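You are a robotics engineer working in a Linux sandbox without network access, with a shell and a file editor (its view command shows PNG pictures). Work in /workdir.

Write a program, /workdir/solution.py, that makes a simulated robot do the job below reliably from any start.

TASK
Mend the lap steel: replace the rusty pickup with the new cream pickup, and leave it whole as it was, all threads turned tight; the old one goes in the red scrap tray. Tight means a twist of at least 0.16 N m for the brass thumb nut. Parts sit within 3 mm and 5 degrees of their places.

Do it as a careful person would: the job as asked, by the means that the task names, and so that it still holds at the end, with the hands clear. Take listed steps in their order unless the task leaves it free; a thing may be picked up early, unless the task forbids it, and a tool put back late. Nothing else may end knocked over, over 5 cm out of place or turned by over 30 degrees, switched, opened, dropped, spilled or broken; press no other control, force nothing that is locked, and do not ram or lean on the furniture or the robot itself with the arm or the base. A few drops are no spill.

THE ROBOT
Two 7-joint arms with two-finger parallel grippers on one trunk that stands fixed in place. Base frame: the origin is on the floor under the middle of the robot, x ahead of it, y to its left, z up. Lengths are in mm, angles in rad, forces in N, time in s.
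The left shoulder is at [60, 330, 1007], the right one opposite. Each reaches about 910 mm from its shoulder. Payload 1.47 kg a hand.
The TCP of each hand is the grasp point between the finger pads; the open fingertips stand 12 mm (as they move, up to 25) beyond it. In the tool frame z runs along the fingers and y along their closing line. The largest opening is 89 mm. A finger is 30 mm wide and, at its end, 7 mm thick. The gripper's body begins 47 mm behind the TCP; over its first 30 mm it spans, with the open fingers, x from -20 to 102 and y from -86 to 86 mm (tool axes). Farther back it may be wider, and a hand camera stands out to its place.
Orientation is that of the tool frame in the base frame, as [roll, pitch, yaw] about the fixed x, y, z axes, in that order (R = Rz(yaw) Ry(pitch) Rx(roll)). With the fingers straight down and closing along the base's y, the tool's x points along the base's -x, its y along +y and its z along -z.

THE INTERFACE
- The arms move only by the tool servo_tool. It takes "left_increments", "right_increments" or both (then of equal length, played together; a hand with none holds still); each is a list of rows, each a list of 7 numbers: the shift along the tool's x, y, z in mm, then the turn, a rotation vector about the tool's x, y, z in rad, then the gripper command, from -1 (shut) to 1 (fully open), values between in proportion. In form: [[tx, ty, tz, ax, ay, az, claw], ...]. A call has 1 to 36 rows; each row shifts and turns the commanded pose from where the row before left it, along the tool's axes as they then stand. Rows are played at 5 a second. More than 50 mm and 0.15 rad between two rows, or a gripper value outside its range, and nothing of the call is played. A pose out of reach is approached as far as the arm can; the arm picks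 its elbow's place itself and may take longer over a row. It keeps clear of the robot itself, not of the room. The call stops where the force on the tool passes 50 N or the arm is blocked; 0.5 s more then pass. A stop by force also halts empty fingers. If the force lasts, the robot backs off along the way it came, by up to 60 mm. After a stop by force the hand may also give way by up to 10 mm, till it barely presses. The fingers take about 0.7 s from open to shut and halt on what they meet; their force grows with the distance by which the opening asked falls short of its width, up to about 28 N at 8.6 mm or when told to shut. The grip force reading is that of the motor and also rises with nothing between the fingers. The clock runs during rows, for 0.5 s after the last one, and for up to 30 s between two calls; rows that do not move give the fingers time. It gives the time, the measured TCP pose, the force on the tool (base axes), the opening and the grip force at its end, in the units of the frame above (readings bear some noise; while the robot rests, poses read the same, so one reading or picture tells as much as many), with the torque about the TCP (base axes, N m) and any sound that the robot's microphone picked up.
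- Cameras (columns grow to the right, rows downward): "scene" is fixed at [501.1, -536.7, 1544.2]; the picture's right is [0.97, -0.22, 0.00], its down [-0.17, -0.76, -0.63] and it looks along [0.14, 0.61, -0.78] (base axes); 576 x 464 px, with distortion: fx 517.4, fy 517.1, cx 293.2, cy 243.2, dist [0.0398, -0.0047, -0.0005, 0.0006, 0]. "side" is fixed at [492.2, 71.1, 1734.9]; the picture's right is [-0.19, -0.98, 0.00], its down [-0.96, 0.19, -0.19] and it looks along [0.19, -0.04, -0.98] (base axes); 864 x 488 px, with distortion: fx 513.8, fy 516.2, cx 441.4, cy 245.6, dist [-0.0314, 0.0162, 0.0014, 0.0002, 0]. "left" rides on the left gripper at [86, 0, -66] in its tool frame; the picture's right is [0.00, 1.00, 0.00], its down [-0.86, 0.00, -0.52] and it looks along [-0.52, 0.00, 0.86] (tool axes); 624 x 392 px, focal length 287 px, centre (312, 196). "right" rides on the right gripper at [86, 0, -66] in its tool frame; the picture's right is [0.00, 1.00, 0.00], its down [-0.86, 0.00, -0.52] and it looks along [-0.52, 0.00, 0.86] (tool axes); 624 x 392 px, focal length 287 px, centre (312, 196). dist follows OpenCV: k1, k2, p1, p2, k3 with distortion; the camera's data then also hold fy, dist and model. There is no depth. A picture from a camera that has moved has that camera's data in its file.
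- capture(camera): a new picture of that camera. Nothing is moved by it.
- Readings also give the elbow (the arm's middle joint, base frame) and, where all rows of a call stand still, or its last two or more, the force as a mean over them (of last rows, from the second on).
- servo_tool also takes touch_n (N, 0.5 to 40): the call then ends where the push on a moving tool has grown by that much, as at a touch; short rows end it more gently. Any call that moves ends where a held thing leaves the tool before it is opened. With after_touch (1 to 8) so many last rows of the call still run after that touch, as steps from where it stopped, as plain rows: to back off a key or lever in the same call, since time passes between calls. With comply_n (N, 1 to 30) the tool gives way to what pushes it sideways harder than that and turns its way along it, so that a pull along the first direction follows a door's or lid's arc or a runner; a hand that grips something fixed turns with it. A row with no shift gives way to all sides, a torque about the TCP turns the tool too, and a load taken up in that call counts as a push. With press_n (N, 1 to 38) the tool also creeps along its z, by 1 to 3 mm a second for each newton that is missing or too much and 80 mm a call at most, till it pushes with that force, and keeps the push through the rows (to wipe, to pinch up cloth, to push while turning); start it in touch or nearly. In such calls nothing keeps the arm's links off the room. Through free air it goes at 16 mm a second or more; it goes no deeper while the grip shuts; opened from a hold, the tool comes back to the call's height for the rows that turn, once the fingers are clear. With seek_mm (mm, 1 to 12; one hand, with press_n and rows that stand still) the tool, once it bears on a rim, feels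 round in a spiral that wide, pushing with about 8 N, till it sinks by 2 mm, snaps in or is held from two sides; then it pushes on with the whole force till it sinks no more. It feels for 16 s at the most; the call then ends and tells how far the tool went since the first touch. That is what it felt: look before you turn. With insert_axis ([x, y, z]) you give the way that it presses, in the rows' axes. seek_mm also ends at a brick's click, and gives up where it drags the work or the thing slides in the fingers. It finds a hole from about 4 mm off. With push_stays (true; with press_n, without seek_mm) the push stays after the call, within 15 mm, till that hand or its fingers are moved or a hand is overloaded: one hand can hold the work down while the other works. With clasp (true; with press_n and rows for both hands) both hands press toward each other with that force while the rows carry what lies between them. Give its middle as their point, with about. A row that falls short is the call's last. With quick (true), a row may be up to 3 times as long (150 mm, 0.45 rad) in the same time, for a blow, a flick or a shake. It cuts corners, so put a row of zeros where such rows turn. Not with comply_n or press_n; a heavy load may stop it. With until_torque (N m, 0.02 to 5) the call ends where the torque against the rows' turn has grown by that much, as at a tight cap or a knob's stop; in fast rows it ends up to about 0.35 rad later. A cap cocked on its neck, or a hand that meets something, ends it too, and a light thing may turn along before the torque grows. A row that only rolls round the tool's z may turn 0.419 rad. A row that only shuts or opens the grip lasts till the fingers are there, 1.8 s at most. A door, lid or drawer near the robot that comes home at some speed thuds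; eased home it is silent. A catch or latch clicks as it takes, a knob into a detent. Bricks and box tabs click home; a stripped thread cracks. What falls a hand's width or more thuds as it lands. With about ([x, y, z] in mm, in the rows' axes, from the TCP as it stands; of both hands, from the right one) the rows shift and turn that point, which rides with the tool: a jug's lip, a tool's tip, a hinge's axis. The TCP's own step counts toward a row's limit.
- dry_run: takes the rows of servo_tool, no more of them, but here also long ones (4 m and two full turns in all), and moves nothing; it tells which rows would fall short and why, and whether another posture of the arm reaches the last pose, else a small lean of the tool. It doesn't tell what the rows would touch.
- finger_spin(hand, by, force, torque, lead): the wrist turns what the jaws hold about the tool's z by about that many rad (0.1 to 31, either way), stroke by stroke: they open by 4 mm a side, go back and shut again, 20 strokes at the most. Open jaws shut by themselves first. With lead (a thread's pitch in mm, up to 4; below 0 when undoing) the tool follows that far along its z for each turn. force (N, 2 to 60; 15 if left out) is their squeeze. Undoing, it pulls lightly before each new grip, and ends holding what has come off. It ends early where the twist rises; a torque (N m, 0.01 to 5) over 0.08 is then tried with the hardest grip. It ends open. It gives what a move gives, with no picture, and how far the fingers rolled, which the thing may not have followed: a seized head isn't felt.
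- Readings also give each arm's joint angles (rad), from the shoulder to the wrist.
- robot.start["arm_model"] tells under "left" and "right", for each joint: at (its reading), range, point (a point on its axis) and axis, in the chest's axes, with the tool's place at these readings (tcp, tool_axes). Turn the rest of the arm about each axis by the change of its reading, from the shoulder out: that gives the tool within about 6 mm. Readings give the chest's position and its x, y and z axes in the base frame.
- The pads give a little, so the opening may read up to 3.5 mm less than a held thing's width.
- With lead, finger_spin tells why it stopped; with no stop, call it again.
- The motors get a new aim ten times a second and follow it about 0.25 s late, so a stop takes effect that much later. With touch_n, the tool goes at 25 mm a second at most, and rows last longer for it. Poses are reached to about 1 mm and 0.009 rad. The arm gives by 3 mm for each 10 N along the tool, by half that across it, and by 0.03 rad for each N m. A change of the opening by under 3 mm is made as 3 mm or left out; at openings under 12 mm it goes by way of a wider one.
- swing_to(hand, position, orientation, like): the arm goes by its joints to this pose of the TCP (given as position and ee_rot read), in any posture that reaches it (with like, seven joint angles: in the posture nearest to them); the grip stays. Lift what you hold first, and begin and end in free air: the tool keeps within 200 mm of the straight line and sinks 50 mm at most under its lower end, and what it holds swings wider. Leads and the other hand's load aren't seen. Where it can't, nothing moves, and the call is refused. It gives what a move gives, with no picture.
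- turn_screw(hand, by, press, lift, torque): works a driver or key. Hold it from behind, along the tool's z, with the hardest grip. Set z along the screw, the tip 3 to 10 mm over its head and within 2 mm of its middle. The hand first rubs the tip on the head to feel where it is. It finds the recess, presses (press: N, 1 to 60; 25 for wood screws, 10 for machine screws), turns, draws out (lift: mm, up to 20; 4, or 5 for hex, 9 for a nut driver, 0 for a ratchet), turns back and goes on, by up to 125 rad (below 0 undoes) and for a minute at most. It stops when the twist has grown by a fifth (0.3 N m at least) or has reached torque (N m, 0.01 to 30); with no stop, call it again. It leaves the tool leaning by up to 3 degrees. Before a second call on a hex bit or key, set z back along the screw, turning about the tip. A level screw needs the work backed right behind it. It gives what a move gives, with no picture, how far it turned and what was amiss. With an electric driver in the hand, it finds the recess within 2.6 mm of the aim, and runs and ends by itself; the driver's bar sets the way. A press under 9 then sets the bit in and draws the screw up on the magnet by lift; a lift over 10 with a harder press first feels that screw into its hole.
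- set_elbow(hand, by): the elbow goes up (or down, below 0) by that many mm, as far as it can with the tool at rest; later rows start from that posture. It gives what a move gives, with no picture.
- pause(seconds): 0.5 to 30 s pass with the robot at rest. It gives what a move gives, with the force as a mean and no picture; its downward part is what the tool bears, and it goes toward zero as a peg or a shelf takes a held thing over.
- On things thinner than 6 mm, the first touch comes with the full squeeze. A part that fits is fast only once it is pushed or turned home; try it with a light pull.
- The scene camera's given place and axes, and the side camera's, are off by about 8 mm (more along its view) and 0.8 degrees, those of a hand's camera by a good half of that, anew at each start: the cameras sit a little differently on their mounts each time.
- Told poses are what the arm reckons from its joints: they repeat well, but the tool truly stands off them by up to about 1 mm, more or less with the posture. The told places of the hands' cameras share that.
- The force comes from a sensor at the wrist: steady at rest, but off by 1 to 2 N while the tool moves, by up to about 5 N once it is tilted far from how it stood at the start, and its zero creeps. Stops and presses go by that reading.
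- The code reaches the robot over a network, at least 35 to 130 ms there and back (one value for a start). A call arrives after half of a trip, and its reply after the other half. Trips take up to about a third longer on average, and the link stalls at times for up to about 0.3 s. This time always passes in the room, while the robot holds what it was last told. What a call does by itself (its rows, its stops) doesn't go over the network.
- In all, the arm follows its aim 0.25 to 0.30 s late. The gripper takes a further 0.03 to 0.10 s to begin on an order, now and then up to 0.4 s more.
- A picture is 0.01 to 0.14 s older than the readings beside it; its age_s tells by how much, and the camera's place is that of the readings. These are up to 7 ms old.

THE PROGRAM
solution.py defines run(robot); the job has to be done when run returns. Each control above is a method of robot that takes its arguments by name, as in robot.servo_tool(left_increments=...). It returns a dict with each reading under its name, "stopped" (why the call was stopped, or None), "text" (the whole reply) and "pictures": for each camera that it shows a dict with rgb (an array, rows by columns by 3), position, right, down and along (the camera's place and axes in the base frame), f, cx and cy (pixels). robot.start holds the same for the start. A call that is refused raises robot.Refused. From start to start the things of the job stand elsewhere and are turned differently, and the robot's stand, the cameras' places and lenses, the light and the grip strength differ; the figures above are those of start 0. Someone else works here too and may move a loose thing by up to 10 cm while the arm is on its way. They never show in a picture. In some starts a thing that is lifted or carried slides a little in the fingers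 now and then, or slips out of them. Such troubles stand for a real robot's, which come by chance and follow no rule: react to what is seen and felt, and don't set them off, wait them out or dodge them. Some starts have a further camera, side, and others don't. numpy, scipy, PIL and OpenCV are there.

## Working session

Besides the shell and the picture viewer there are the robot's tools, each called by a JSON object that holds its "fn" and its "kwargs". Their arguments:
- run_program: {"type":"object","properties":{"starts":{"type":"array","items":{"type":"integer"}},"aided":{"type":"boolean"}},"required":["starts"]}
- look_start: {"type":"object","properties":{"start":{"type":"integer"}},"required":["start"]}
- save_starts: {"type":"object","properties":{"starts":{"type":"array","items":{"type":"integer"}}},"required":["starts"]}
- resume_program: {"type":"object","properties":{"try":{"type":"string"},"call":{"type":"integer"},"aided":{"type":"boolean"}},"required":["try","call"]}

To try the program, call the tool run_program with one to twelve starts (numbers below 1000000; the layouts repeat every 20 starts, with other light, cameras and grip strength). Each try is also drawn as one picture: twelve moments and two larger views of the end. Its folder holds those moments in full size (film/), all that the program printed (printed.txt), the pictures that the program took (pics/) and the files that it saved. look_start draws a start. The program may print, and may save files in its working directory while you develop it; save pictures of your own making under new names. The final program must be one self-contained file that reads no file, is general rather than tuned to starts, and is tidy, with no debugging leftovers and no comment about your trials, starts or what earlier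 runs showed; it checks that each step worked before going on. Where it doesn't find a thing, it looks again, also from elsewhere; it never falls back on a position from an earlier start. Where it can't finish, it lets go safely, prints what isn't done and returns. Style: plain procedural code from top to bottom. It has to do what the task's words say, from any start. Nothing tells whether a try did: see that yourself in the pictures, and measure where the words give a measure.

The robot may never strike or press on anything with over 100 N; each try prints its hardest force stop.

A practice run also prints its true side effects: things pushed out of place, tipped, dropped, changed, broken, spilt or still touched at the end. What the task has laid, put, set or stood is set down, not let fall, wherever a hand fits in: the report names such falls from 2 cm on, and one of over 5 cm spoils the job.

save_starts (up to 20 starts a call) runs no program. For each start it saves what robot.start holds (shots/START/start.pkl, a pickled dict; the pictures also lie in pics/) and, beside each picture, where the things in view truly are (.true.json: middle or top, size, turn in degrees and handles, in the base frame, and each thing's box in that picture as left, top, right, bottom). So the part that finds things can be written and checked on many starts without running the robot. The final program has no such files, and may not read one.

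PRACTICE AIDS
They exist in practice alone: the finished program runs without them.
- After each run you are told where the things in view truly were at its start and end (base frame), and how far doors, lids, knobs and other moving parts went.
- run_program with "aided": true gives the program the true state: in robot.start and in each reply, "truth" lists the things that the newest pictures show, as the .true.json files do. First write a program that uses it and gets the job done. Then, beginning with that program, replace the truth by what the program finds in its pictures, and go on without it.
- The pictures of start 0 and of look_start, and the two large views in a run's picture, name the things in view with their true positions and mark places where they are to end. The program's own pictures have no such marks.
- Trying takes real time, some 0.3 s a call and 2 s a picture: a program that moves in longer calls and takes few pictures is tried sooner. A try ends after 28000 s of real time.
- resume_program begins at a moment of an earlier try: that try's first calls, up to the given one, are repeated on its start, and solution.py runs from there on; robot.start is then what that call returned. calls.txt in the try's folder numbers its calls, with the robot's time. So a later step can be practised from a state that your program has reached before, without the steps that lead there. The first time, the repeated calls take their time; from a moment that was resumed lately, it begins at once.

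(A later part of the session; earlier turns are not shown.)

View /workdir/v/m1.png

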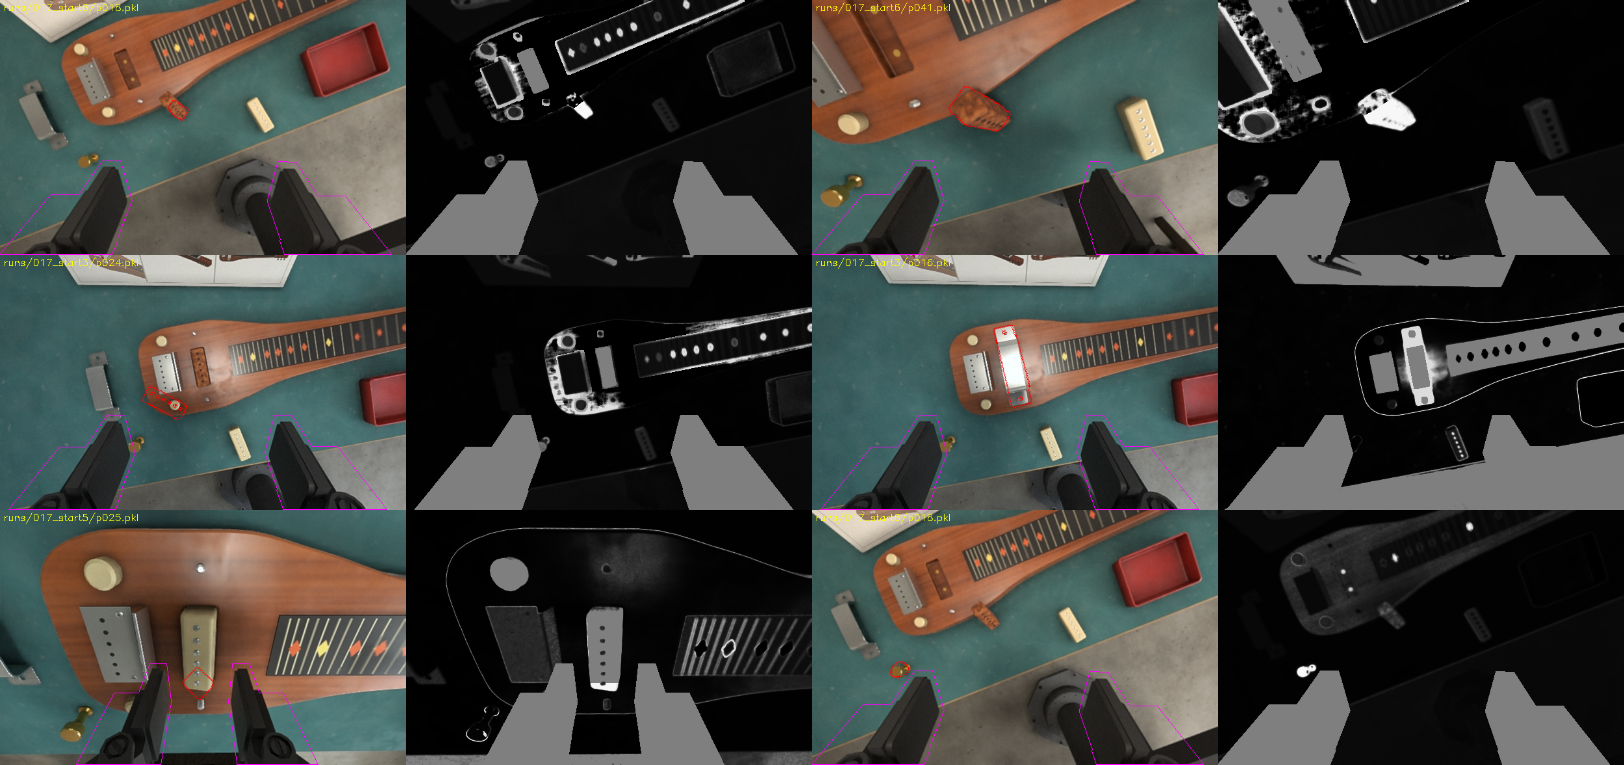

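```bash
cd /workdir; ls; wc -l src/*.py dev/*; cat src/a_models.py
```

```text
__pycache__
dev
pics
runs
shots
solution.py
src
src_v1
start0
tool_sum.py
v
   188 src/a_models.py
   223 src/b_vision.py
   179 src/c_arms.py
   294 src/d_seeing.py
   446 src/e_job.py
     8 dev/_resume.py
    18 dev/an6.py
    54 dev/ba.py
    53 dev/base.py
     2 dev/build.sh
    31 dev/col.py
    19 dev/e1.py
    16 dev/e2.py
    12 dev/e3.py
    30 dev/e4.py
    22 dev/e5.py
    13 dev/e6.py
    30 dev/e7.py
    14 dev/e8.py
    20 dev/e9.py
    12 dev/f1.py
    23 dev/g1.py
    29 dev/g2.py
    10 dev/g3.py
    31 dev/geo.py
    54 dev/log.py
    14 dev/mkresume.py
    60 dev/mo.py
    16 dev/mont.py
    26 dev/ortho.py
    35 dev/t.py
     8 dev/t1.py
    15 dev/t2.py
    10 dev/t3.py
    19 dev/t4.py
     1 dev/x0.npy
     6 dev/x1.py
  2041 total
"""Swaps the lap steel's rusty pickup for the cream one.

Nut off, hand rest off, old pickup into the tray; then new pickup, hand rest and nut on again.
Things are found by their colour and placed exactly by laying a model's edges on the picture of a
hand camera. Poses are 4 x 4 matrices in the base frame; lengths are in mm, angles in rad.
"""
from contextlib import suppress
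from functools import cache
from itertools import product
from types import SimpleNamespace

import cv2
import numpy as np
from scipy.optimize import least_squares
from scipy.spatial import ConvexHull
from scipy.spatial.transform import Rotation

TABLE = 740.0
UP = np.array([0.0, 0.0, 1.0])


class Setback(Exception):
    """A step did not work and may be tried again."""


# ---------------------------------------------------------------- frames

def frame(place=(0, 0, 0), turn=(0, 0, 0)):
    """A pose from a place and a rotation (matrix or rotation vector)."""
    pose = np.eye(4)
    pose[:3, :3] = turn if np.ndim(turn) == 2 else Rotation.from_rotvec(turn).as_matrix()
    pose[:3, 3] = place
    return pose


def inverse(pose):
    return np.linalg.inv(pose)


def apply(pose, points):
    return np.asarray(points) @ pose[:3, :3].T + pose[:3, 3]


def raised(pose, height):
    return frame(height * UP) @ pose


def rotation_vector(pose):
    return Rotation.from_matrix(pose[:3, :3]).as_rotvec()


def distance(a, b):
    return np.linalg.norm(a[:3, 3] - b[:3, 3])


def angle_between(a, b):
    return np.linalg.norm(rotation_vector(inverse(a) @ b))


def heading(pose):
    return np.arctan2(pose[1, 0], pose[0, 0])


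def roll_of(pose):
    """The part of a rotation that goes round z."""
    return np.arctan2(pose[1, 0] - pose[0, 1], pose[0, 0] + pose[1, 1])


def tilt(pose):
    return np.arccos(np.clip(pose[2, 2], -1, 1))


def wrap(angle, period=2 * np.pi):
    return (angle + period / 2) % period - period / 2


# ---------------------------------------------------------------- the things
# A shape is a list of (convex solid, material), lowest first; a solid is an array of its corners.
# Edges within one material are not looked for, nor are those of material 0, which only hides.

def block(x0, x1, y0, y1, z0, z1, corner=0.0, bevel=0.0):
    """A box with rounded upright edges and bevelled level ones."""
    arc = np.linspace(0, np.pi / 2, 7)
    points = []
    for inset, rise in ((bevel, 0), (0.3 * bevel, 0.3 * bevel), (0, bevel)):
        radius = max(corner - inset, 0)
        points += [(x + sx * (radius * np.cos(a) - radius - inset), y + sy * (radius * np.sin(a) - radius - inset), z)
                   for x, sx in ((x0, -1), (x1, 1)) for y, sy in ((y0, -1), (y1, 1))
                   for z in (z0 + rise, z1 - rise) for a in arc]
    return np.unique(np.round(points, 3), axis=0)


def disc(x, y, radius, z0, z1):
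    return block(x - radius, x + radius, y - radius, y + radius, z0, z1, radius)


def body_piece(stations):
    """A stretch of the guitar's body, from (place along it, half width) pairs."""
    return np.array([(side * (half - inset), y - inset * (y > 100), z) for y, half in stations
                     for side in (-1, 1) for z, inset in ((0, 1.5), (-1.5, 0), (-40, 0), (-42, 2))])


def sheet_piece(profile):
    """A stretch of the hand rest's bent sheet, from (place along it, height) pairs."""
    return np.array([(x, y, z) for x, z in profile for y in (-18.1, 18.1)])


STRINGS = 10.5 * (np.arange(6) - 2.5)
BOUT = ((-100, 69.1), (-55, 80.9), (-40, 84.5), (-25, 86.4), (55, 86.4), (66, 85), (80, 81.4), (92, 76.3),
        (102, 68.9), (109, 59.5), (113.6, 45), (115.1, 22.5))
NECK = ((-100, 69.1), (-140, 57.9), (-170, 53.3), (-200, 50), (-280, 44.5), (-400, 38.6), (-540, 38), (-678, 42))
BEND = np.array([(39 + r * np.cos(a), 16 + r * np.sin(a)) for a in np.linspace(0, np.pi / 2, 5) for r in (7, 9)])

# The guitar's origin is the middle of the pocket's mouth, with y toward the bridge.
GUITAR = ([(body_piece(BOUT), 1)]
          + [(body_piece(NECK[n:n + 2]), 1) for n in range(len(NECK) - 1)]
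          + [(block(-29.3 + n / 4, 29.3 - n / 4, -155.7 - 95 * n, -60.7 - 95 * n, 0, 2.6), 2) for n in range(5)]
          + [(block(-36.9, 36.9, 46, 88.1, 0, 2.4), 3)]
          + [(disc(x, 74.1, 1.65, 2.4, 2.4), 4) for x in STRINGS]
          + [(block(-38, 38, 40, 50, 0, 15), 0)]
          + [(disc(x, 0, 3, 0, 10), 0) for x in (-64, 64)]
          + [(disc(x, 62, 9.6, 0, 12), 5) for x in (-61.1, 61.1)])
# The other origins are the middles of the things' feet, with x along their length.
PICKUP = [(block(-36.1, 36.1, -12.2, 12.2, 0, 22.2, 4.1, 2.6), 1)] + [(disc(x, 0, 2.4, 22.7, 22.7), 2) for x in STRINGS]
REST = ([(block(46, 75.3, -18.1, 18.1, 0, 2, 4) * (side, 1, 1), 1) for side in (-1, 1)]
        + [(disc(x, 0, 3, 2, 2), 2) for x in (-64, 64)]
        + [(sheet_piece(profile) * (side, 1, 1), 1) for side in (-1, 1)
           for profile in (((46, 0), (48, 0), (46, 16), (48, 16)), BEND)]
        + [(sheet_piece(((-40, 23), (-40, 25), (40, 23), (40, 25))), 1)])
NUT = [(disc(0, 0, 9.1, 0, 3.4), 1), (disc(0, 0, 5, 3.4, 27), 1), (disc(0, 0, 12.1, 27, 37.1), 1)]
TRAY = [(block(-70, 70, -50.1, 50.1, 0, 31, 8.5, 2.4), 1)]
TRAY_WALLS = [wall * (side, side, 1) for side in (-1, 1)
              for wall in (block(66, 70, -50, 50, 0, 31), block(-70, 70, 46, 50, 0, 31))]
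POCKET = block(-37, 37, -13, 13, -10, 0)


def skin(pieces, count):
    """Points spread evenly over the faces of convex solids, and their normals, each as long as its share of area."""
    hulls = [ConvexHull(piece) for piece in pieces if np.ptp(piece[:, 2]) > 0]
    triangles = np.vstack([hull.points[hull.simplices] for hull in hulls])
    normals = np.vstack([hull.equations[:, :3] for hull in hulls])
    areas = np.linalg.norm(np.cross(triangles[:, 1] - triangles[:, 0], triangles[:, 2] - triangles[:, 0]), axis=1) / 2
    picks = np.searchsorted(np.cumsum(areas), (np.arange(count) + 0.5) * areas.sum() / count)
    shares = np.random.default_rng(0).dirichlet((1, 1, 1), count)
    return (triangles[picks] * shares[..., None]).sum(1), normals[picks] * areas.sum() / count


# A colour is log(red / green) and log(green / blue), less those of the table's top, and their spreads.
TEAL, WOOD = (0, 0, 0.17, 0.2), (0.88, 0.38, 0.22, 0.2)
# A part is held by its width, with the TCP so far above its foot; it rights itself from a tilt up to steady.
# Its pinches are the other ways to take it: the closing axis, the width there and the point between the pads.
PICKUP_WAYS = dict(shape=PICKUP, period=np.pi, width=24, hold=36.5, seat=frame((0, 0, -10)), steady=0.45,
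                   pinches=[((1, 0, 0), 72, (0, 0, 11))]
                   + [(axis, width, (x, 0, 11)) for axis, width in (((0, 1, 0), 24), (UP, 22)) for x in (-20, 0, 20)])
THINGS = {
    "guitar": SimpleNamespace(shape=GUITAR, colour=WOOD, period=2 * np.pi),
    "tray": SimpleNamespace(shape=TRAY, colour=(1.3, 0.08, 0.45, 0.15), period=np.pi),
    "old pickup": SimpleNamespace(colour=(0.9, 0.45, 0.3, 0.28), **PICKUP_WAYS),
    "new pickup": SimpleNamespace(colour=(0.48, 0.25, 0.14, 0.14), **PICKUP_WAYS),
    "hand rest": SimpleNamespace(shape=REST, colour=(0.43, 0.04, 0.14, 0.11), period=np.pi, width=36, hold=33,
                                 seat=frame(), steady=0.2, pinches=[((0, 1, 0), 36, (x, 0, 21)) for x in (-30, 0, 30)]),
    "nut": SimpleNamespace(shape=NUT, colour=(0.62, 0.7, 0.28, 0.3), period=0, width=24, hold=49.5,
                           seat=frame((-64, 0, 2)), steady=0.08,
                           pinches=[(UP, 37, (0, 0, 18.5))]
                           + [((np.cos(a), np.sin(a), 0), 24, (0, 0, 31)) for a in np.arange(16) * np.pi / 16]),
}
PARTS = ("old pickup", "new pickup", "hand rest", "nut")


def solids(name, pose=np.eye(4)):
    pieces = TRAY_WALLS if name == "tray" else [solid for solid, _ in THINGS[name].shape]
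    return [apply(pose, piece) for piece in pieces]


def corners(name, pose=np.eye(4)):
    return np.vstack(solids(name, pose))


def middle(name, pose=np.eye(4)):
    points = corners(name)
    return apply(pose, (points.min(0) + points.max(0)) / 2)


def twin(name, pose, like):
    """The same pose of a symmetric thing, turned about its own z to be nearest to another pose."""
    between, period = inverse(pose) @ like, THINGS[name].period
    turn = roll_of(between)
    return pose @ frame(turn=(turn - wrap(turn, period) if period else turn) * UP)
```

```bash
cd /workdir; cat src/b_vision.py
```

```text
# ---------------------------------------------------------------- pictures

CAMERA_ON_TOOL = frame((86.43, 0, -66.85), [[0, -0.85636, -0.51638], [1, 0, 0], [0, -0.51638, 0.85636]])


def fingertip(opening):
    """How far the fingers reach beyond the TCP."""
    return 24.5 - 12.5 * (opening / 89) ** 3


def finger_solids(opening, margin=0.0):
    tip, gap = fingertip(opening) + margin, opening / 2 - 0.7 * margin
    pieces = (block(-15 - margin, 15 + margin, gap, gap + 7.5 + 1.7 * margin, -20, tip),
              block(-18, 18, gap, gap + 21, -45, tip - 24), block(-18, 18, gap + 10, 80, -55, tip - 60))
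    return [piece * (1, side, 1) for piece in pieces for side in (-1, 1)]


def make_view(picture, mount=np.eye(4), opening=None):
    """A picture as lightness and colour against the table's top, with its camera and blind parts."""
    rgb, f, cx, cy = (picture[key] for key in ("rgb", "f", "cx", "cy"))
    if "dist" in picture:
        lens = np.array([[f, 0, cx], [0, picture.get("fy", f), cy], [0, 0, 1]])
        rgb = cv2.undistort(rgb, lens, np.array(picture["dist"], float), None, np.array([[f, 0, cx], [0, f, cy], [0, 0, 1]]))
    logs = np.log(cv2.GaussianBlur(rgb.astype(np.float32), (0, 0), 0.7) + 6)
    colour = np.dstack([logs.mean(2), logs[..., 0] - logs[..., 1], logs[..., 1] - logs[..., 2]])
    top = colour[(colour[..., 1] < -0.2) & (colour[..., 0] > 3.6)]
    colour -= np.median(top, axis=0) if len(top) > 500 else np.float32([4.5, -0.41, 0])
    told = frame(picture["position"], np.array([picture[key] for key in ("right", "down", "along")]).T)
    view = SimpleNamespace(colour=colour, f=f, centre=np.array([cx, cy]), told=told, camera=told @ mount,
                           tool=told @ inverse(CAMERA_ON_TOOL), blind=np.zeros(rgb.shape[:2], np.uint8))
    if opening is not None:
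        for solid in finger_solids(opening, 1.5):
            paint(view.blind, view, apply(view.tool, solid), 255)
    return view


def project(view, points, camera=None):
    seen = apply(inverse(view.camera if camera is None else camera), points)
    return seen[..., :2] / np.maximum(seen[..., 2:], 1) * view.f + view.centre


def fill_hull(canvas, pixels, value):
    """Fills the convex hull of the pixels and gives the indices of its corners."""
    hull = cv2.convexHull(pixels.astype(np.float32), returnPoints=False).ravel()
    cv2.fillConvexPoly(canvas, np.round(pixels[hull] * 16).astype(np.int32), value, shift=4)
    return hull


def paint(canvas, view, solid, value):
    if apply(inverse(view.camera), solid)[:, 2].min() > 15:
        return fill_hull(canvas, project(view, solid), value)
    return None


def sample(image, pixels, outside=0, method=cv2.INTER_LINEAR):
    return cv2.remap(image, pixels.astype(np.float32), None, method, borderValue=(outside,) * 4)


def likeness(view, colour):
    """From 0 to 1 for each pixel: how well it matches the colour."""
    away = (((view.colour[..., 1:] - np.float32(colour[:2])) / np.float32(colour[2:])) ** 2).sum(2)
    return 1 / (1 + away ** 2)


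def render(shape, pose, view, covers):
    """For each pixel the number of the solid that it shows (255: hidden), and the solids' outlines."""
    layer = np.zeros_like(view.blind)
    eye = apply(inverse(pose), view.camera[:3, 3])
    hulls = []
    for n, (solid, _) in enumerate(shape):
        turned_away = np.ptp(solid[:, 2]) == 0 and eye[2] - solid[0, 2] < 0.3 * np.linalg.norm(eye - solid[0])
        hulls.append(None if turned_away else paint(layer, view, apply(pose, solid), n + 1))
    for solid in covers:
        paint(layer, view, solid, 255)
    return np.maximum(layer, view.blind), hulls


def material_table(shape):
    return np.array([0] + [material for _, material in shape] + [0] * (255 - len(shape)))


def edge_points(shape, pose, view, covers):
    """Points along those edges of a shape that the view should show, their normals and materials."""
    layer, hulls = render(shape, pose, view, covers)
    material_of = material_table(shape)
    found = [np.zeros((0, 6))]
    for n, ((solid, material), hull) in enumerate(zip(shape, hulls)):
        if hull is None or not material:
            continue
        ring = solid[np.append(hull, hull[0])]
        sides = np.diff(project(view, apply(pose, ring)), axis=0)
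        lengths = np.linalg.norm(sides, axis=1) + 1e-9
        ends = np.append(0, np.cumsum(lengths))
        at = np.arange(1e-10, min(ends[-1], 6000), 3.0)
        side = np.searchsorted(ends, at) - 1
        points = ring[side] + (ring[side + 1] - ring[side]) * ((at - ends[side]) / lengths[side])[:, None]
        normals = sides[side][:, ::-1] * (1, -1) / lengths[side, None]
        lines = project(view, apply(pose, points))[:, None] + normals[:, None] * np.array([[-3], [0], [2], [4]])
        across = sample(layer, lines, 255, cv2.INTER_NEAREST)
        on, beyond = across[:, 1], across[:, 2]
        keep = (across.max(1) < 255) & (beyond <= n) & (material_of[beyond] != material)
        keep &= (on <= n + 1) | (material_of[on] == material)
        found.append(np.c_[points, normals, np.full(len(at), material)][keep])
    found = np.vstack(found)
    return found[:, :3], found[:, 3:5], found[:, 5]


def edge_strength(view, pixels, normals, reach):
    """How strongly the picture changes along each normal, in half-pixel steps out to the reach."""
    steps = np.arange(-2 * reach - 2, 2 * reach + 3) / 2
    lines = pixels[:, None] + normals[:, None] * steps[:, None]
    along = normals[:, None, ::-1] * (1, -1)
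    profile = sum(sample(view.colour, lines + k * along, np.nan) for k in (-1, 0, 1)) / 3
    change = (profile[:, 4:] - profile[:, :-4]) * np.float32([0.5, 1, 0.7])
    return np.nan_to_num(np.linalg.norm(change, axis=2))


def nearest_edges(view, pixels, normals, width):
    """For each point, how many pixels along its normal a strong near edge lies, and its strength."""
    strength = edge_strength(view, pixels, normals, 5)
    before, middle, after = strength[:, :-2], strength[:, 1:-1], strength[:, 2:]
    at = np.arange(-9, 10) / 2
    merit = middle * ((middle >= before) & (middle > after)) * np.exp(-0.5 * (at / width) ** 2)
    best = np.arange(len(pixels)), merit.argmax(1)
    fraction = (after - before)[best] / (2 * (2 * middle - before - after)[best] + 1e-6)
    return at[best[1]] + np.clip(fraction, -1, 1) / 2, middle[best]


def nudged(pose, axes, change):
    """The pose shifted along the given axes and turned round them."""
    turn = Rotation.from_rotvec(axes @ change[3:]).as_matrix()
    return frame(pose[:3, 3] + axes @ change[:3], turn @ pose[:3, :3])


def fit(shape, guess, views, slack, covers=(), axes=np.eye(3)):
    """Lays a shape's edges on the pictures'. slack is how far off the guess may be along and round the axes.

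    Two rounds of random trials get near; three of robust least squares finish. The support is the
    share of the shape's visible edges that the pictures bear out.
    """
    slack = np.asarray(slack, float) + 1e-6
    change = np.zeros(6)
    dice = np.random.default_rng(0)
    for spread, width in ((1, 2.5), (0.3, 1.2), (0, 2.5), (0, 1.5), (0, 1.2)):
        pose = nudged(guess, axes, change * slack)
        shifted = [nudged(guess, axes, (change + unit / 100) * slack) for unit in np.eye(6)]
        seen = []
        for view in views:
            points, normals, materials = edge_points(shape, pose, view, covers)
            pixels = project(view, apply(pose, points))
            moves = np.array([project(view, apply(other, points)) for other in shifted]) - pixels
            if len(points):
                seen.append((view, pixels, normals, points, materials, 100 * (moves * normals).sum(2).T))
        if sum(len(item[1]) for item in seen) < 20:
            return SimpleNamespace(pose=guess, support=0.0, merit=0.0)
        pixels, normals, points, materials, slopes = (np.concatenate(column) for column in list(zip(*seen))[1:])
        if spread:
            reach = int(min(70, 4 + 2.5 * spread * np.linalg.norm(slopes, axis=1).max()))
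            strength = np.vstack([edge_strength(*item[:3], reach) for item in seen])
            strength = cv2.GaussianBlur(strength / (strength + 0.15), (0, 0), 2 * width, sigmaY=0.01)
            trials = dice.normal(size=(3000, 6)) * spread * dice.uniform(0, 1, (3000, 1)) ** 0.3
            columns = np.clip(np.round(2 * (slopes @ trials.T + reach)).astype(int), 0, 4 * reach)
            change = change + trials[np.take_along_axis(strength, columns, 1).mean(0).argmax()]
            continue
        offset, strength = np.hstack([nearest_edges(*item[:3], width) for item in seen])
        swell = 0.4 * (materials[:, None] == np.unique(materials))  # blur widens or narrows each material
        system = np.c_[slopes, swell]
        prior = np.append(change, np.zeros(swell.shape[1]))
        step = np.zeros(len(prior))
        for _ in range(8):
            weight = strength ** 2 / (strength ** 2 + 0.01) / (1 + ((offset - system @ step) / (0.4 * width)) ** 2)
            step = np.linalg.solve(system.T @ (system * weight[:, None]) + np.eye(len(prior)),
                                   system.T @ (weight * offset) - prior)
        change = change + step[:6]
    good = (abs(offset - system @ step) < 1) & (strength > 0.07)
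    targets = pixels + normals * (offset - swell @ step[6:])[:, None]
    return SimpleNamespace(pose=nudged(guess, axes, change * slack), support=good.mean(),
                           merit=good.sum() - (~good).sum(), marks=good[materials == 2],
                           points=points[good], normals=normals[good], targets=targets[good])


def colour_share(name, shape, pose, view, covers):
    """How well the thing's place in the picture shows the thing's colour."""
    inside = material_table(shape)[render(shape, pose, view, covers)[0]] == 1
    return likeness(view, THINGS[name].colour)[inside].mean() if inside.any() else 0.0


# ---------------------------------------------------------------- the table from above

CELL = 3.0
PLAN = np.dstack(np.meshgrid(np.arange(380, 1100, CELL), np.arange(-900, 1000, CELL)))


def cell_of(points):
    return (np.asarray(points)[..., :2] - PLAN[0, 0]) / CELL


def from_above(view, image, height):
    """An image of this view as it would lie on a level plane; 0 where the camera does not see."""
    pixels = project(view, np.dstack([PLAN, np.full(PLAN.shape[:2], height)]))
    return sample(image * (view.blind == 0), np.clip(pixels, -10, 10000))


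def spot(name, view):
    """Where a patch of the thing's colour and outline stands out most on the table: how much (up to 2), and its pose."""
    thing, points = THINGS[name], corners(name)
    level = frame((TABLE - points[:, 2].min()) * UP)
    contrast = from_above(view, likeness(view, thing.colour) - likeness(view, TEAL), TABLE + 0.65 * np.ptp(points[:, 2]))
    radius = int(np.linalg.norm(points[:, :2], axis=1).max() / CELL) + 6
    best = 0.0, level
    for yaw in np.arange(0, thing.period or 0.01, min(0.17, 8 / radius)):
        pose = frame(turn=yaw * UP) @ level
        layer = np.zeros((2 * radius + 1,) * 2, np.uint8)
        for solid, material in thing.shape:
            fill_hull(layer, apply(pose, solid)[:, :2] / CELL + radius, 1 if material == 1 or name != "guitar" else 2)
        ring = cv2.dilate(layer, np.ones((11, 11))).astype(bool) & ~cv2.dilate(layer, np.ones((3, 3))).astype(bool)
        stencil = (layer == 1) / (layer == 1).sum() - ring / ring.sum()
        _, score, _, (column, row) = cv2.minMaxLoc(cv2.filter2D(contrast, -1, stencil, borderType=cv2.BORDER_CONSTANT))
        if score > best[0]:
            best = score, frame((*PLAN[row, column], 0)) @ pose
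    return best
```

```bash
cd /workdir; cat src/c_arms.py
```

```text
# ---------------------------------------------------------------- the arms

HANDS = ("left", "right")
HANG = frame(turn=np.diag([1.0, -1.0, -1.0]))  # fingers down, camera on the +x side
HAND_BODY = [block(-20, 30, -86, 86, -77, -47), block(30, 102, -40, 40, -100, -47), disc(0, 0, 48, -250, -90)]
TRAVEL_HEIGHT = TABLE + 135
CLEARANCE = 9
OPEN = 89


def begin(robot):
    """All that the program keeps track of."""
    job = SimpleNamespace(robot=robot, reading=robot.start, arms={}, worker=None, places={}, lost=set(),
                          seated={"old pickup", "hand rest", "nut"}, bare=np.zeros(PLAN.shape[:2], bool))
    for hand in HANDS:
        shoulder = np.add(robot.start["chest position"], robot.start["arm_model"][hand]["point"][0])
        job.arms[hand] = SimpleNamespace(shoulder=shoulder, aim=tool_pose(job, hand), opening=OPEN,
                                         mount=np.eye(4), held=None, grip=None, width=0)
    return job


def tool_pose(job, hand):
    return frame(job.reading[hand + "_position"], Rotation.from_euler("xyz", job.reading[hand + "_ee_rot"]).as_matrix())


def outward(job, hand, place):
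    """The direction from the shoulder to a place."""
    x, y = place[:2] - job.arms[hand].shoulder[:2]
    return np.arctan2(y, x)


def nearest_hands(job, place):
    return sorted(HANDS, key=lambda hand: np.linalg.norm(place - job.arms[hand].shoulder))


def within_reach(job, hand, pose):
    """The wrist lies 247 mm behind the TCP and 76 mm aside; the arm must not be quite stretched."""
    wrist = apply(pose, (0, 0, -247)) - job.arms[hand].shoulder
    along = wrist @ pose[:3, 2]
    return np.hypot(along, np.linalg.norm(wrist - along * pose[:3, 2]) - 76) < 634


def height_map(job, without=None):
    heights = np.full(PLAN.shape[:2], TABLE, np.float32)
    known = [solid for name, pose in job.places.items() if name != without for solid in solids(name, pose)]
    for solid in sorted(known, key=lambda solid: solid[:, 2].max()):
        fill_hull(heights, cell_of(solid), float(solid[:, 2].max()))
    return heights


def headroom(heights, points):
    """How far the points could sink before one of them met something."""
    return (points[:, 2] - sample(heights, cell_of(points)[None], TABLE, cv2.INTER_NEAREST)[0]).min()


@cache
def hand_points(opening):
    """Points all over a hand, in the tool's frame."""
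    fingers = finger_solids(opening)
    return np.vstack([*fingers, skin(fingers[:2], 900)[0], skin(fingers[2:], 400)[0], skin(HAND_BODY, 700)[0]])


def way_between(job, hand, start, goal, step):
    """The poses along a straight move that rolls the wrist the way its last joint has room."""
    turn = inverse(start) @ goal
    roll = roll_of(turn)
    if abs(roll) > 0.3:
        joint = job.reading[hand + "_joint angles"][6] * (-1 if hand == "left" else 1)
        roll = wrap(joint + roll) - joint
    lean = rotation_vector(turn @ frame(turn=-roll * UP))
    shift = goal[:3, 3] - start[:3, 3]
    count = int(max(np.linalg.norm(shift) / step, (abs(roll) + np.linalg.norm(lean)) / 0.14)) + 1
    return [frame(share * shift) @ start @ frame(turn=share * lean) @ frame(turn=share * roll * UP)
            for share in np.linspace(0, 1, count + 1)[1:]]


def is_holding(job, hand, width):
    return job.reading[hand + "_gripper_force"] > 8 and abs(job.reading[hand + "_opening"] - width) < 5


def follow(job, hand, poses, opening=None, **options):
    """Moves the tool through these poses. With a touch asked for, tells whether it ended so."""
    arm = job.arms[hand]
    arm.opening = arm.opening if opening is None else opening
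    steps = [inverse(a) @ b for a, b in zip([arm.aim, *poses], poses)]
    rows = [[*step[:3, 3].tolist(), *rotation_vector(step).tolist(), 2 * arm.opening / OPEN - 1] for step in steps]
    for first in range(0, len(rows), 36):
        job.reading = job.robot.servo_tool(**{hand + "_increments": rows[first:first + 36]}, **options)
        if job.reading["stopped"]:
            break
    stopped, reached, goal = job.reading["stopped"], tool_pose(job, hand), poses[-1]
    aim, way = goal, (goal - arm.aim)[:3, 3]
    if stopped and way.any():
        aim = frame(way * ((reached - goal)[:3, 3] @ way) / (way @ way)) @ goal
    # The robot keeps its commanded pose between calls, and a reading is only a coarse sample of it.
    close = distance(aim, reached) < 2.5 and angle_between(aim, reached) < 0.025
    error = np.append((reached - aim)[:3, 3], rotation_vector(reached @ inverse(aim)))
    arm.aim = nudged(aim, np.eye(3), 0.3 * error) if close else reached
    if arm.held:
        name = arm.held
        job.places[name] = reached @ inverse(arm.grip)
        if not is_holding(job, hand, arm.width):
            arm.held = None
            job.lost.add(name)
            raise Setback(f"the {name} slipped from the fingers")
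    if not options and (stopped or distance(goal, reached) > 8 or angle_between(goal, reached) > 0.08):
        raise Setback(f"the {hand} arm did not get there ({stopped or 'it fell short'})")
    return bool(stopped)


def move(job, hand, goal, opening=None, step=40, **options):
    return follow(job, hand, way_between(job, hand, job.arms[hand].aim, goal, step), opening, **options)


def set_jaws(job, hand, opening):
    follow(job, hand, [job.arms[hand].aim] * 5, opening)


def spin(job, hand, **options):
    """Lets the robot turn the nut stroke by stroke; gives its reason for stopping early."""
    job.reading = job.robot.finger_spin(hand=hand, force=25, **options)
    arm = job.arms[hand]
    arm.aim = tool_pose(job, hand)
    arm.opening = 0 if is_holding(job, hand, THINGS["nut"].width) else job.reading[hand + "_opening"]
    return job.reading["stopped"]


def go_over(job, hand, goal, height, opening):
    """Up to the height, across and down; straight there if the goal is close by."""
    start = job.arms[hand].aim
    if np.linalg.norm((goal - start)[:2, 3]) > 12 or angle_between(start, goal) > 0.2:
        if start[2, 3] < height - 3:
            move(job, hand, raised(start, height - start[2, 3]), step=20)
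        if goal[2, 3] < height - 3:
            move(job, hand, raised(goal, height - goal[2, 3]), opening, step=30)
    move(job, hand, goal, opening, step=30)


def go_home(job, hand):
    """Takes an empty hand out of the way, to its own side."""
    home = frame(job.arms[hand].shoulder * (1, 1.3, 1) + (350, 0, 0)) @ HANG
    if distance(job.arms[hand].aim, home) > 20:
        go_over(job, hand, home, TRAVEL_HEIGHT + 60, OPEN)


def travel(job, hand, goal, opening=OPEN):
    """Takes an empty hand to a pose, over all that is on the table."""
    go_home(job, HANDS[hand == "left"])
    go_over(job, hand, goal, TRAVEL_HEIGHT, opening)


def carry(job, hand, pose):
    """Carries the held part to just above a pose, low over whatever lies on the way, so that it cannot fall far."""
    arm = job.arms[hand]
    heights = np.maximum(height_map(job, arm.held), TABLE + 31)  # the tray may have been moved into the way
    heights = cv2.dilate(heights, cv2.getStructuringElement(cv2.MORPH_ELLIPSE, (5, 5)))
    part = solids(arm.held, inverse(arm.grip))
    load = np.vstack([hand_points(arm.width), skin(part, 800)[0], *part])
    way = [arm.aim, *way_between(job, hand, arm.aim, pose @ arm.grip, 10)]
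    floors = [tool[2, 3] - headroom(heights, apply(tool, load)) for tool in way]
    poses = [arm.aim]
    for n, tool in enumerate(way):
        height = max(floors[max(n - 1, 0):n + 2]) + CLEARANCE
        poses += way_between(job, hand, poses[-1], raised(tool, height - tool[2, 3]), 13)
    follow(job, hand, poses[1:])


def outlook(job, hand, place, reach, aside=0.0, lean=0.0):
    """A tool pose whose camera sees a place from so far; aside turns it from facing the shoulder."""
    away = outward(job, hand, place)
    seen_at = apply(CAMERA_ON_TOOL, (0, -0.09 * reach, reach))
    for lean in np.arange(lean, 1.0, 0.06):
        leaning = frame(place, lean * np.array([np.sin(away), -np.cos(away), 0]))
        pose = leaning @ frame(turn=(away + aside) * UP) @ HANG @ frame(-seen_at)
        if within_reach(job, hand, pose):
            break
    return pose
```

```bash
cd /workdir; cat src/d_seeing.py
```

```text
# ---------------------------------------------------------------- finding things

NEAR = (3, 3, 0.8, 0.002, 0.002, 0.03)
ROUGH = (12, 12, 3, 0.003, 0.003, 0.1)
ASKEW = (3, 3, 3, 0.1, 0.1, 0.1)


def look(job, camera):
    picture = job.robot.capture(camera=camera)["pictures"][camera]
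    if camera in HANDS:
        return make_view(picture, job.arms[camera].mount, job.reading[camera + "_opening"])
    return make_view(picture)


def look_at(job, hand, place, reach, aside=0.0, lean=0.0):
    pose = outlook(job, hand, place, reach, aside, lean)
    travel(job, hand, raised(pose, max(0, 20 - headroom(height_map(job), apply(pose, hand_points(OPEN))))))
    return look(job, hand)


def look_wide(job, hand, place):
    return look_at(job, hand, place, 400, lean=0.45)


def look_round(job, hand, place):
    """Three close views of a place, from different sides."""
    return [look_at(job, hand, place, *stand) for stand in ((190, 1.35, 0), (215, 0, 0.35), (190, -1.35, 0))]


def note_bare_table(job, view):
    """Brings the map of bare table up to date wherever no known thing is in the way."""
    known = view.blind.copy()
    for name, pose in job.places.items():
        for solid in solids(name, pose):
            paint(known, view, solid, 255)
    seen = from_above(view, np.float32(cv2.dilate(known, np.ones((11, 11))) == 0), TABLE) > 0.99
    seen &= np.linalg.norm(PLAN - view.camera[:2, 3], axis=2) < 1.6 * (view.camera[2, 3] - TABLE)
    teal = cv2.medianBlur(from_above(view, likeness(view, TEAL), TABLE), 3) > 0.3
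    job.bare[seen] = teal[seen]


def note_place(job, name, pose):
    job.places[name] = pose
    job.lost.discard(name)
    if name == "guitar":
        for part in job.seated:
            job.places[part] = pose @ THINGS[part].seat


def note_lost(job, name):
    job.lost.add(name)
    job.seated.discard(name)


def off_seat(job, name, pose):
    """How far a part is from its place on the guitar: sideways, up and in angle."""
    seat = job.places["guitar"] @ THINGS[name].seat
    off = inverse(seat) @ twin(name, pose, seat)
    return np.linalg.norm(off[:2, 3]), off[2, 3], angle_between(off, np.eye(4))


def covers_of(job, name, pose):
    """The solids of the parts that may hide this thing."""
    top = corners(name, pose)[:, 2].max() if name != "guitar" else 0
    return [solid for other in set(PARTS) & set(job.places) - {name} - job.lost
            if corners(other, job.places[other])[:, 2].max() > top for solid in solids(other, job.places[other])]


def match(job, name, views, guess, slack, axes=np.eye(3)):
    """Fits a thing near a guess; gives the fit if its edges and its colour are there, and a pickup's poles."""
    shape, covers = THINGS[name].shape, covers_of(job, name, guess)
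    if shape is PICKUP and "guitar" in job.places:
        aside, above, angle = off_seat(job, name, guess)
        if aside < 4 and above < 10 and angle < 0.15:  # the pocket hides its foot
            shape = [(np.maximum(solid, (-np.inf, -np.inf, 10 - above)), material) for solid, material in shape]
    found = fit(shape, guess, views, slack, covers, axes)
    if found.support < 0.6 or (THINGS[name].shape is PICKUP and len(found.marks) > 10 and found.marks.mean() < 0.45):
        return None
    return found if np.mean([colour_share(name, shape, found.pose, view, covers) for view in views]) > 0.3 else None


def best_of(fits):
    return max(filter(None, fits), key=lambda found: found.merit, default=None)


def see(job, name, view):
    """Finds a thing where it should be or else standing on the table nearby, and notes its pose."""
    found = None if name in job.lost else match(job, name, [view], job.places[name], NEAR)
    if found is None or found.support < 0.75:
        score, pose = spot(name, view)
        found = best_of([found, match(job, name, [view], pose, ROUGH) if score > 0.4 else None])
    if found is None:
        note_lost(job, name)
        raise Setback(f"the {name} is not where it was")
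    note_place(job, name, found.pose)


def see_in_hand(job, hand, view):
    """Measures how the held part sits between the fingers; tells whether that worked."""
    arm = job.arms[hand]
    guess, axes = view.tool @ inverse(arm.grip), view.tool[:3, :3]
    as_taken = match(job, arm.held, [view], guess, (1, 1, 0.6, 0.01, 0.012, 0.01), axes)
    slid = match(job, arm.held, [view], guess, (6, 1, 6, 0.015, 0.2, 0.015), axes)
    found = as_taken if as_taken and (not slid or as_taken.support > slid.support - 0.08) else slid
    if found:
        job.places[arm.held] = found.pose
        arm.grip = inverse(found.pose) @ view.tool
    return bool(found)


def regions(job, name, view):
    """A number for each pixel by what it should show: 0 table, 1 wood, 254 none of the work, 255 a finger."""
    guitar = job.places["guitar"]
    rows, columns = np.nonzero(job.bare)
    table = PLAN[rows, columns][cv2.convexHull(np.c_[columns, rows], returnPoints=False).ravel()]
    rays = np.dstack([(np.dstack(np.meshgrid(*map(np.arange, view.blind.shape[::-1]))) - view.centre) / view.f,
                      np.ones(view.blind.shape)]) @ view.camera[:3, :3].T
    ground = view.camera[:3, 3] + rays * (TABLE - view.camera[2, 3]) / np.minimum(rays[..., 2:], -0.1)
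    top = np.zeros(PLAN.shape[:2], np.uint8)
    fill_hull(top, cell_of(table), 1)
    on_table = sample(cv2.erode(top, np.ones((3, 3))), cell_of(ground), 0, cv2.INTER_NEAREST) > 0
    numbers = np.where(on_table & (apply(inverse(guitar), ground)[..., 0] < 110), 0, 254).astype(np.uint8)
    for solid, material in GUITAR + [(POCKET[POCKET[:, 2] == 0], 6)]:
        paint(numbers, view, apply(guitar, solid), material or 3)
    for number, other in enumerate(set(job.places) - {name, "guitar"} - job.lost, 7):
        for solid in solids(other, job.places[other]):
            paint(numbers, view, solid, number)
    return np.maximum(cv2.dilate(numbers, np.ones((5, 5))), view.blind)


def evidence(job, name, view):
    """From -1 to 1 for each pixel: whether it shows the part. A colour that is common where it lies counts little."""
    numbers = regions(job, name, view)
    like = likeness(view, THINGS[name].colour)
    wood = numbers == 1
    if name == "old pickup" and wood.any():  # rust has the hue of wood, but is darker and mottled
        light = view.colour[..., 0]
        mottle = cv2.medianBlur(np.uint8(np.minimum(abs(light - cv2.GaussianBlur(light, (0, 0), 3)) * 1000, 255)), 7)
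        dark = np.percentile(light[wood], 60) - light
        like[wood] *= (np.clip((mottle - 8.0) / 10, 0, 1) * np.clip((dark - 0.1) / 0.2, 0, 1))[wood]
    common = np.bincount(numbers.ravel(), like.ravel(), 256) / np.maximum(np.bincount(numbers.ravel(), None, 256), 1)
    common[254] = 1
    return np.minimum(2 * like - 1, np.maximum(1 - 1.5 * common, 0)[numbers]) * (numbers < 255)


def covered(views, maps, surface, turns, places):
    """For many poses at once: the evidence that the part's outline takes in, in square mm."""
    points, normals = surface
    total = np.zeros(len(places))
    for view, image in zip(views, maps):
        seen = (view.camera[:3, :3].T @ turns).astype(np.float32)
        at = seen @ points.T + np.float32(apply(inverse(view.camera), places))[..., None]
        depth = np.maximum(at[:, 2], 20)
        area = np.maximum(-(at * (seen @ normals.T)).sum(1), 0) / depth ** 3
        pixels = (at[:, :2] / depth[:, None]).transpose(0, 2, 1) * view.f + np.float32(view.centre)
        total += (area * sample(image, pixels)).sum(1) * (view.camera[2, 3] - TABLE) ** 2
    return total / len(views)


def hunt(job, name, views):
    """The likeliest poses of a part, however it lies: random poses on the evidence, each then improved by trials."""
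    dice = np.random.default_rng(0)
    maps = [np.float32(evidence(job, name, view)) for view in views]
    centre = middle(name)
    surface = np.float32(skin([solid - centre for solid in solids(name)], 240))
    odds = np.array([np.maximum(cv2.blur(image, (7, 7)), 0) ** 2 for image in maps], float)
    if not odds.any():
        return []
    count = 12000
    which, rows, columns = np.unravel_index(dice.choice(odds.size, count, p=odds.ravel() / odds.sum()), odds.shape)
    cameras = np.array([view.camera for view in views])[which]
    rays = np.c_[(np.c_[columns, rows] - views[0].centre) / views[0].f, np.ones(count)]
    rays = (cameras[:, :3, :3] @ rays[..., None])[..., 0]
    hits = cameras[:, :3, 3] + rays * (dice.uniform(TABLE, TABLE + 70, (count, 1)) - cameras[:, 2:3, 3]) / rays[:, 2:]
    turns = (Rotation.from_rotvec(dice.uniform(-np.pi, np.pi, (count, 1)) * UP)
             * Rotation.from_rotvec(dice.normal(size=(count, 3)) * dice.choice((0.05, 0.5, 2), (count, 1))))
    places = hits - turns.apply(dice.choice(surface[0], count)) * dice.uniform(0, 1, (count, 1))
    scores = covered(views, maps, surface, turns.as_matrix(), places)
    for number, spread in enumerate(np.geomspace(1, 0.1, 24)):
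        kept = np.argsort(-scores)[:300 - 10 * number].repeat(8)
        jumps = dice.normal(size=(len(kept), 6)) * spread * (np.arange(len(kept)) % 8 > 0)[:, None]
        turns, places = Rotation.from_rotvec(0.25 * jumps[:, 3:]) * turns[kept], places[kept] + 6 * jumps[:, :3]
        places[:, 2] = np.clip(places[:, 2], TABLE + 8, TABLE + 85)
        scores = covered(views, maps, surface, turns.as_matrix(), places)
        winners = np.arange(0, len(kept), 8) + scores.reshape(-1, 8).argmax(1)
        turns, places, scores = turns[winners], places[winners], scores[winners]
    poses = []
    for n in np.argsort(-scores)[:(scores > 40).sum()]:
        pose = frame(places[n], turns[n].as_matrix()) @ frame(-centre)
        if all(distance(pose, other) > 8 or angle_between(twin(name, pose, other), other) > 0.3 for other in poses):
            poses.append(pose)
    return poses


def pin_down(job, name, views):
    """The pose of a part, however it lies, from close views; None if it does not show there."""
    guesses = hunt(job, name, views)[:6] + [job.places["guitar"] @ THINGS[name].seat]
    if THINGS[name].shape is PICKUP:  # its outline does not tell which face has the poles
        guesses += [guesses[0] @ frame(middle(name), (n * np.pi / 2, 0, 0)) @ frame(-middle(name)) for n in (1, 2, 3)]
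    found = best_of(match(job, name, views, guess, ASKEW) for guess in guesses)
    return found and found.pose


def lookouts(job, name):
    """One view after another: over the thing's last place, from the fixed cameras, then along the table."""
    if name in job.places:
        place = np.append(job.places[name][:2, 3], TABLE)
        yield look_wide(job, nearest_hands(job, place)[0], place)
    for hand in HANDS:
        go_home(job, hand)
    for camera in job.robot.start["pictures"]:
        if camera not in HANDS:
            yield look(job, camera)
    for y in (100, 400, -200, -500):
        place = np.array([640, y, TABLE])
        yield look_wide(job, nearest_hands(job, place)[0], place)


def search(job, name):
    """Looks for a thing that is not where it was, and makes sure of it from close by."""
    if name in job.places and name not in job.lost:
        return
    note_lost(job, name)
    for view in lookouts(job, name):
        if name in PARTS:
            for guess in hunt(job, name, [view])[:1]:
                place = middle(name, guess)
                pose = pin_down(job, name, look_round(job, nearest_hands(job, place)[0], place))
                if pose is not None:
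                    return note_place(job, name, pose)
        else:
            score, guess = spot(name, view)
            if score > 0.4:
                place = guess[:3, 3]
                with suppress(Setback):
                    return see(job, name, look_at(job, nearest_hands(job, place)[0], place, 340, lean=0.2))
    raise Setback(f"the {name} is nowhere to be seen")


def solve_mount(views, fits, height, weight):
    """How the camera sits on its mount, and the pose of a level thing, from fits of it in several views."""
    guess = frame((*fits[0].pose[:2, 3], height), heading(fits[0].pose) * UP)
    spread = np.array([5, 5, 5, 0.008, 0.008, 0.008, 30, 30, 0.3, 0.0005, 0.0005, 0.2] + [0.4] * 3 * len(views))

    def unpack(values):
        values = values * spread
        return frame(values[:3], values[3:6]), nudged(guess, np.eye(3), values[6:12]), values[12:].reshape(-1, 3)

    def misses(values):
        mount, pose, arm_errors = unpack(values)
        terms = [values]
        for view, found, error in zip(views, fits, arm_errors):
            pixels = project(view, apply(pose, found.points) + error, view.told @ mount)
            terms.append(((pixels - found.targets) * found.normals).sum(1) * weight / np.sqrt(len(pixels)))
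        return np.concatenate(terms)

    result = least_squares(misses, np.zeros(len(spread)))
    if result.cost > weight ** 2 * len(views):
        raise Setback("the views do not agree")
    return unpack(result.x)[:2]


def calibrate(job, hand, name, height, weight):
    """Looks at a thing from three sides to learn both its pose and how the hand's camera sits."""
    search(job, name)
    wide = look_wide(job, hand, job.places[name][:3, 3])
    see(job, name, wide)
    views = look_round(job, hand, job.places[name][:3, 3])
    fits = [match(job, name, [view], job.places[name], (6, 6, 5, 0.01, 0.01, 0.02)) for view in views]
    if not all(fits):
        raise Setback(f"the {name} is not where it was")
    job.arms[hand].mount, pose = solve_mount(views, fits, height, weight)
    note_place(job, name, pose)
    wide.camera = wide.told @ job.arms[hand].mount
    note_bare_table(job, wide)


def survey(job):
    """Finds the guitar, the tray and the new pickup, and calibrates both hands' cameras."""
    start = job.robot.start
    views = {camera: make_view(picture, opening=start.get(camera + "_opening"))
             for camera, picture in start["pictures"].items()}
    for name in {"guitar", "tray", "new pickup"} - set(job.places):
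        score, pose = max((spot(name, view) for view in views.values()), key=lambda item: item[0])
        if score > 0.5:
            note_place(job, name, pose)
    for hand in HANDS:
        note_bare_table(job, views[hand])
    search(job, "guitar")
    job.worker, helper = nearest_hands(job, job.places["guitar"][:3, 3])
    calibrate(job, helper, "tray", TABLE, weight=4)
    calibrate(job, job.worker, "guitar", TABLE + 42, weight=10)
```

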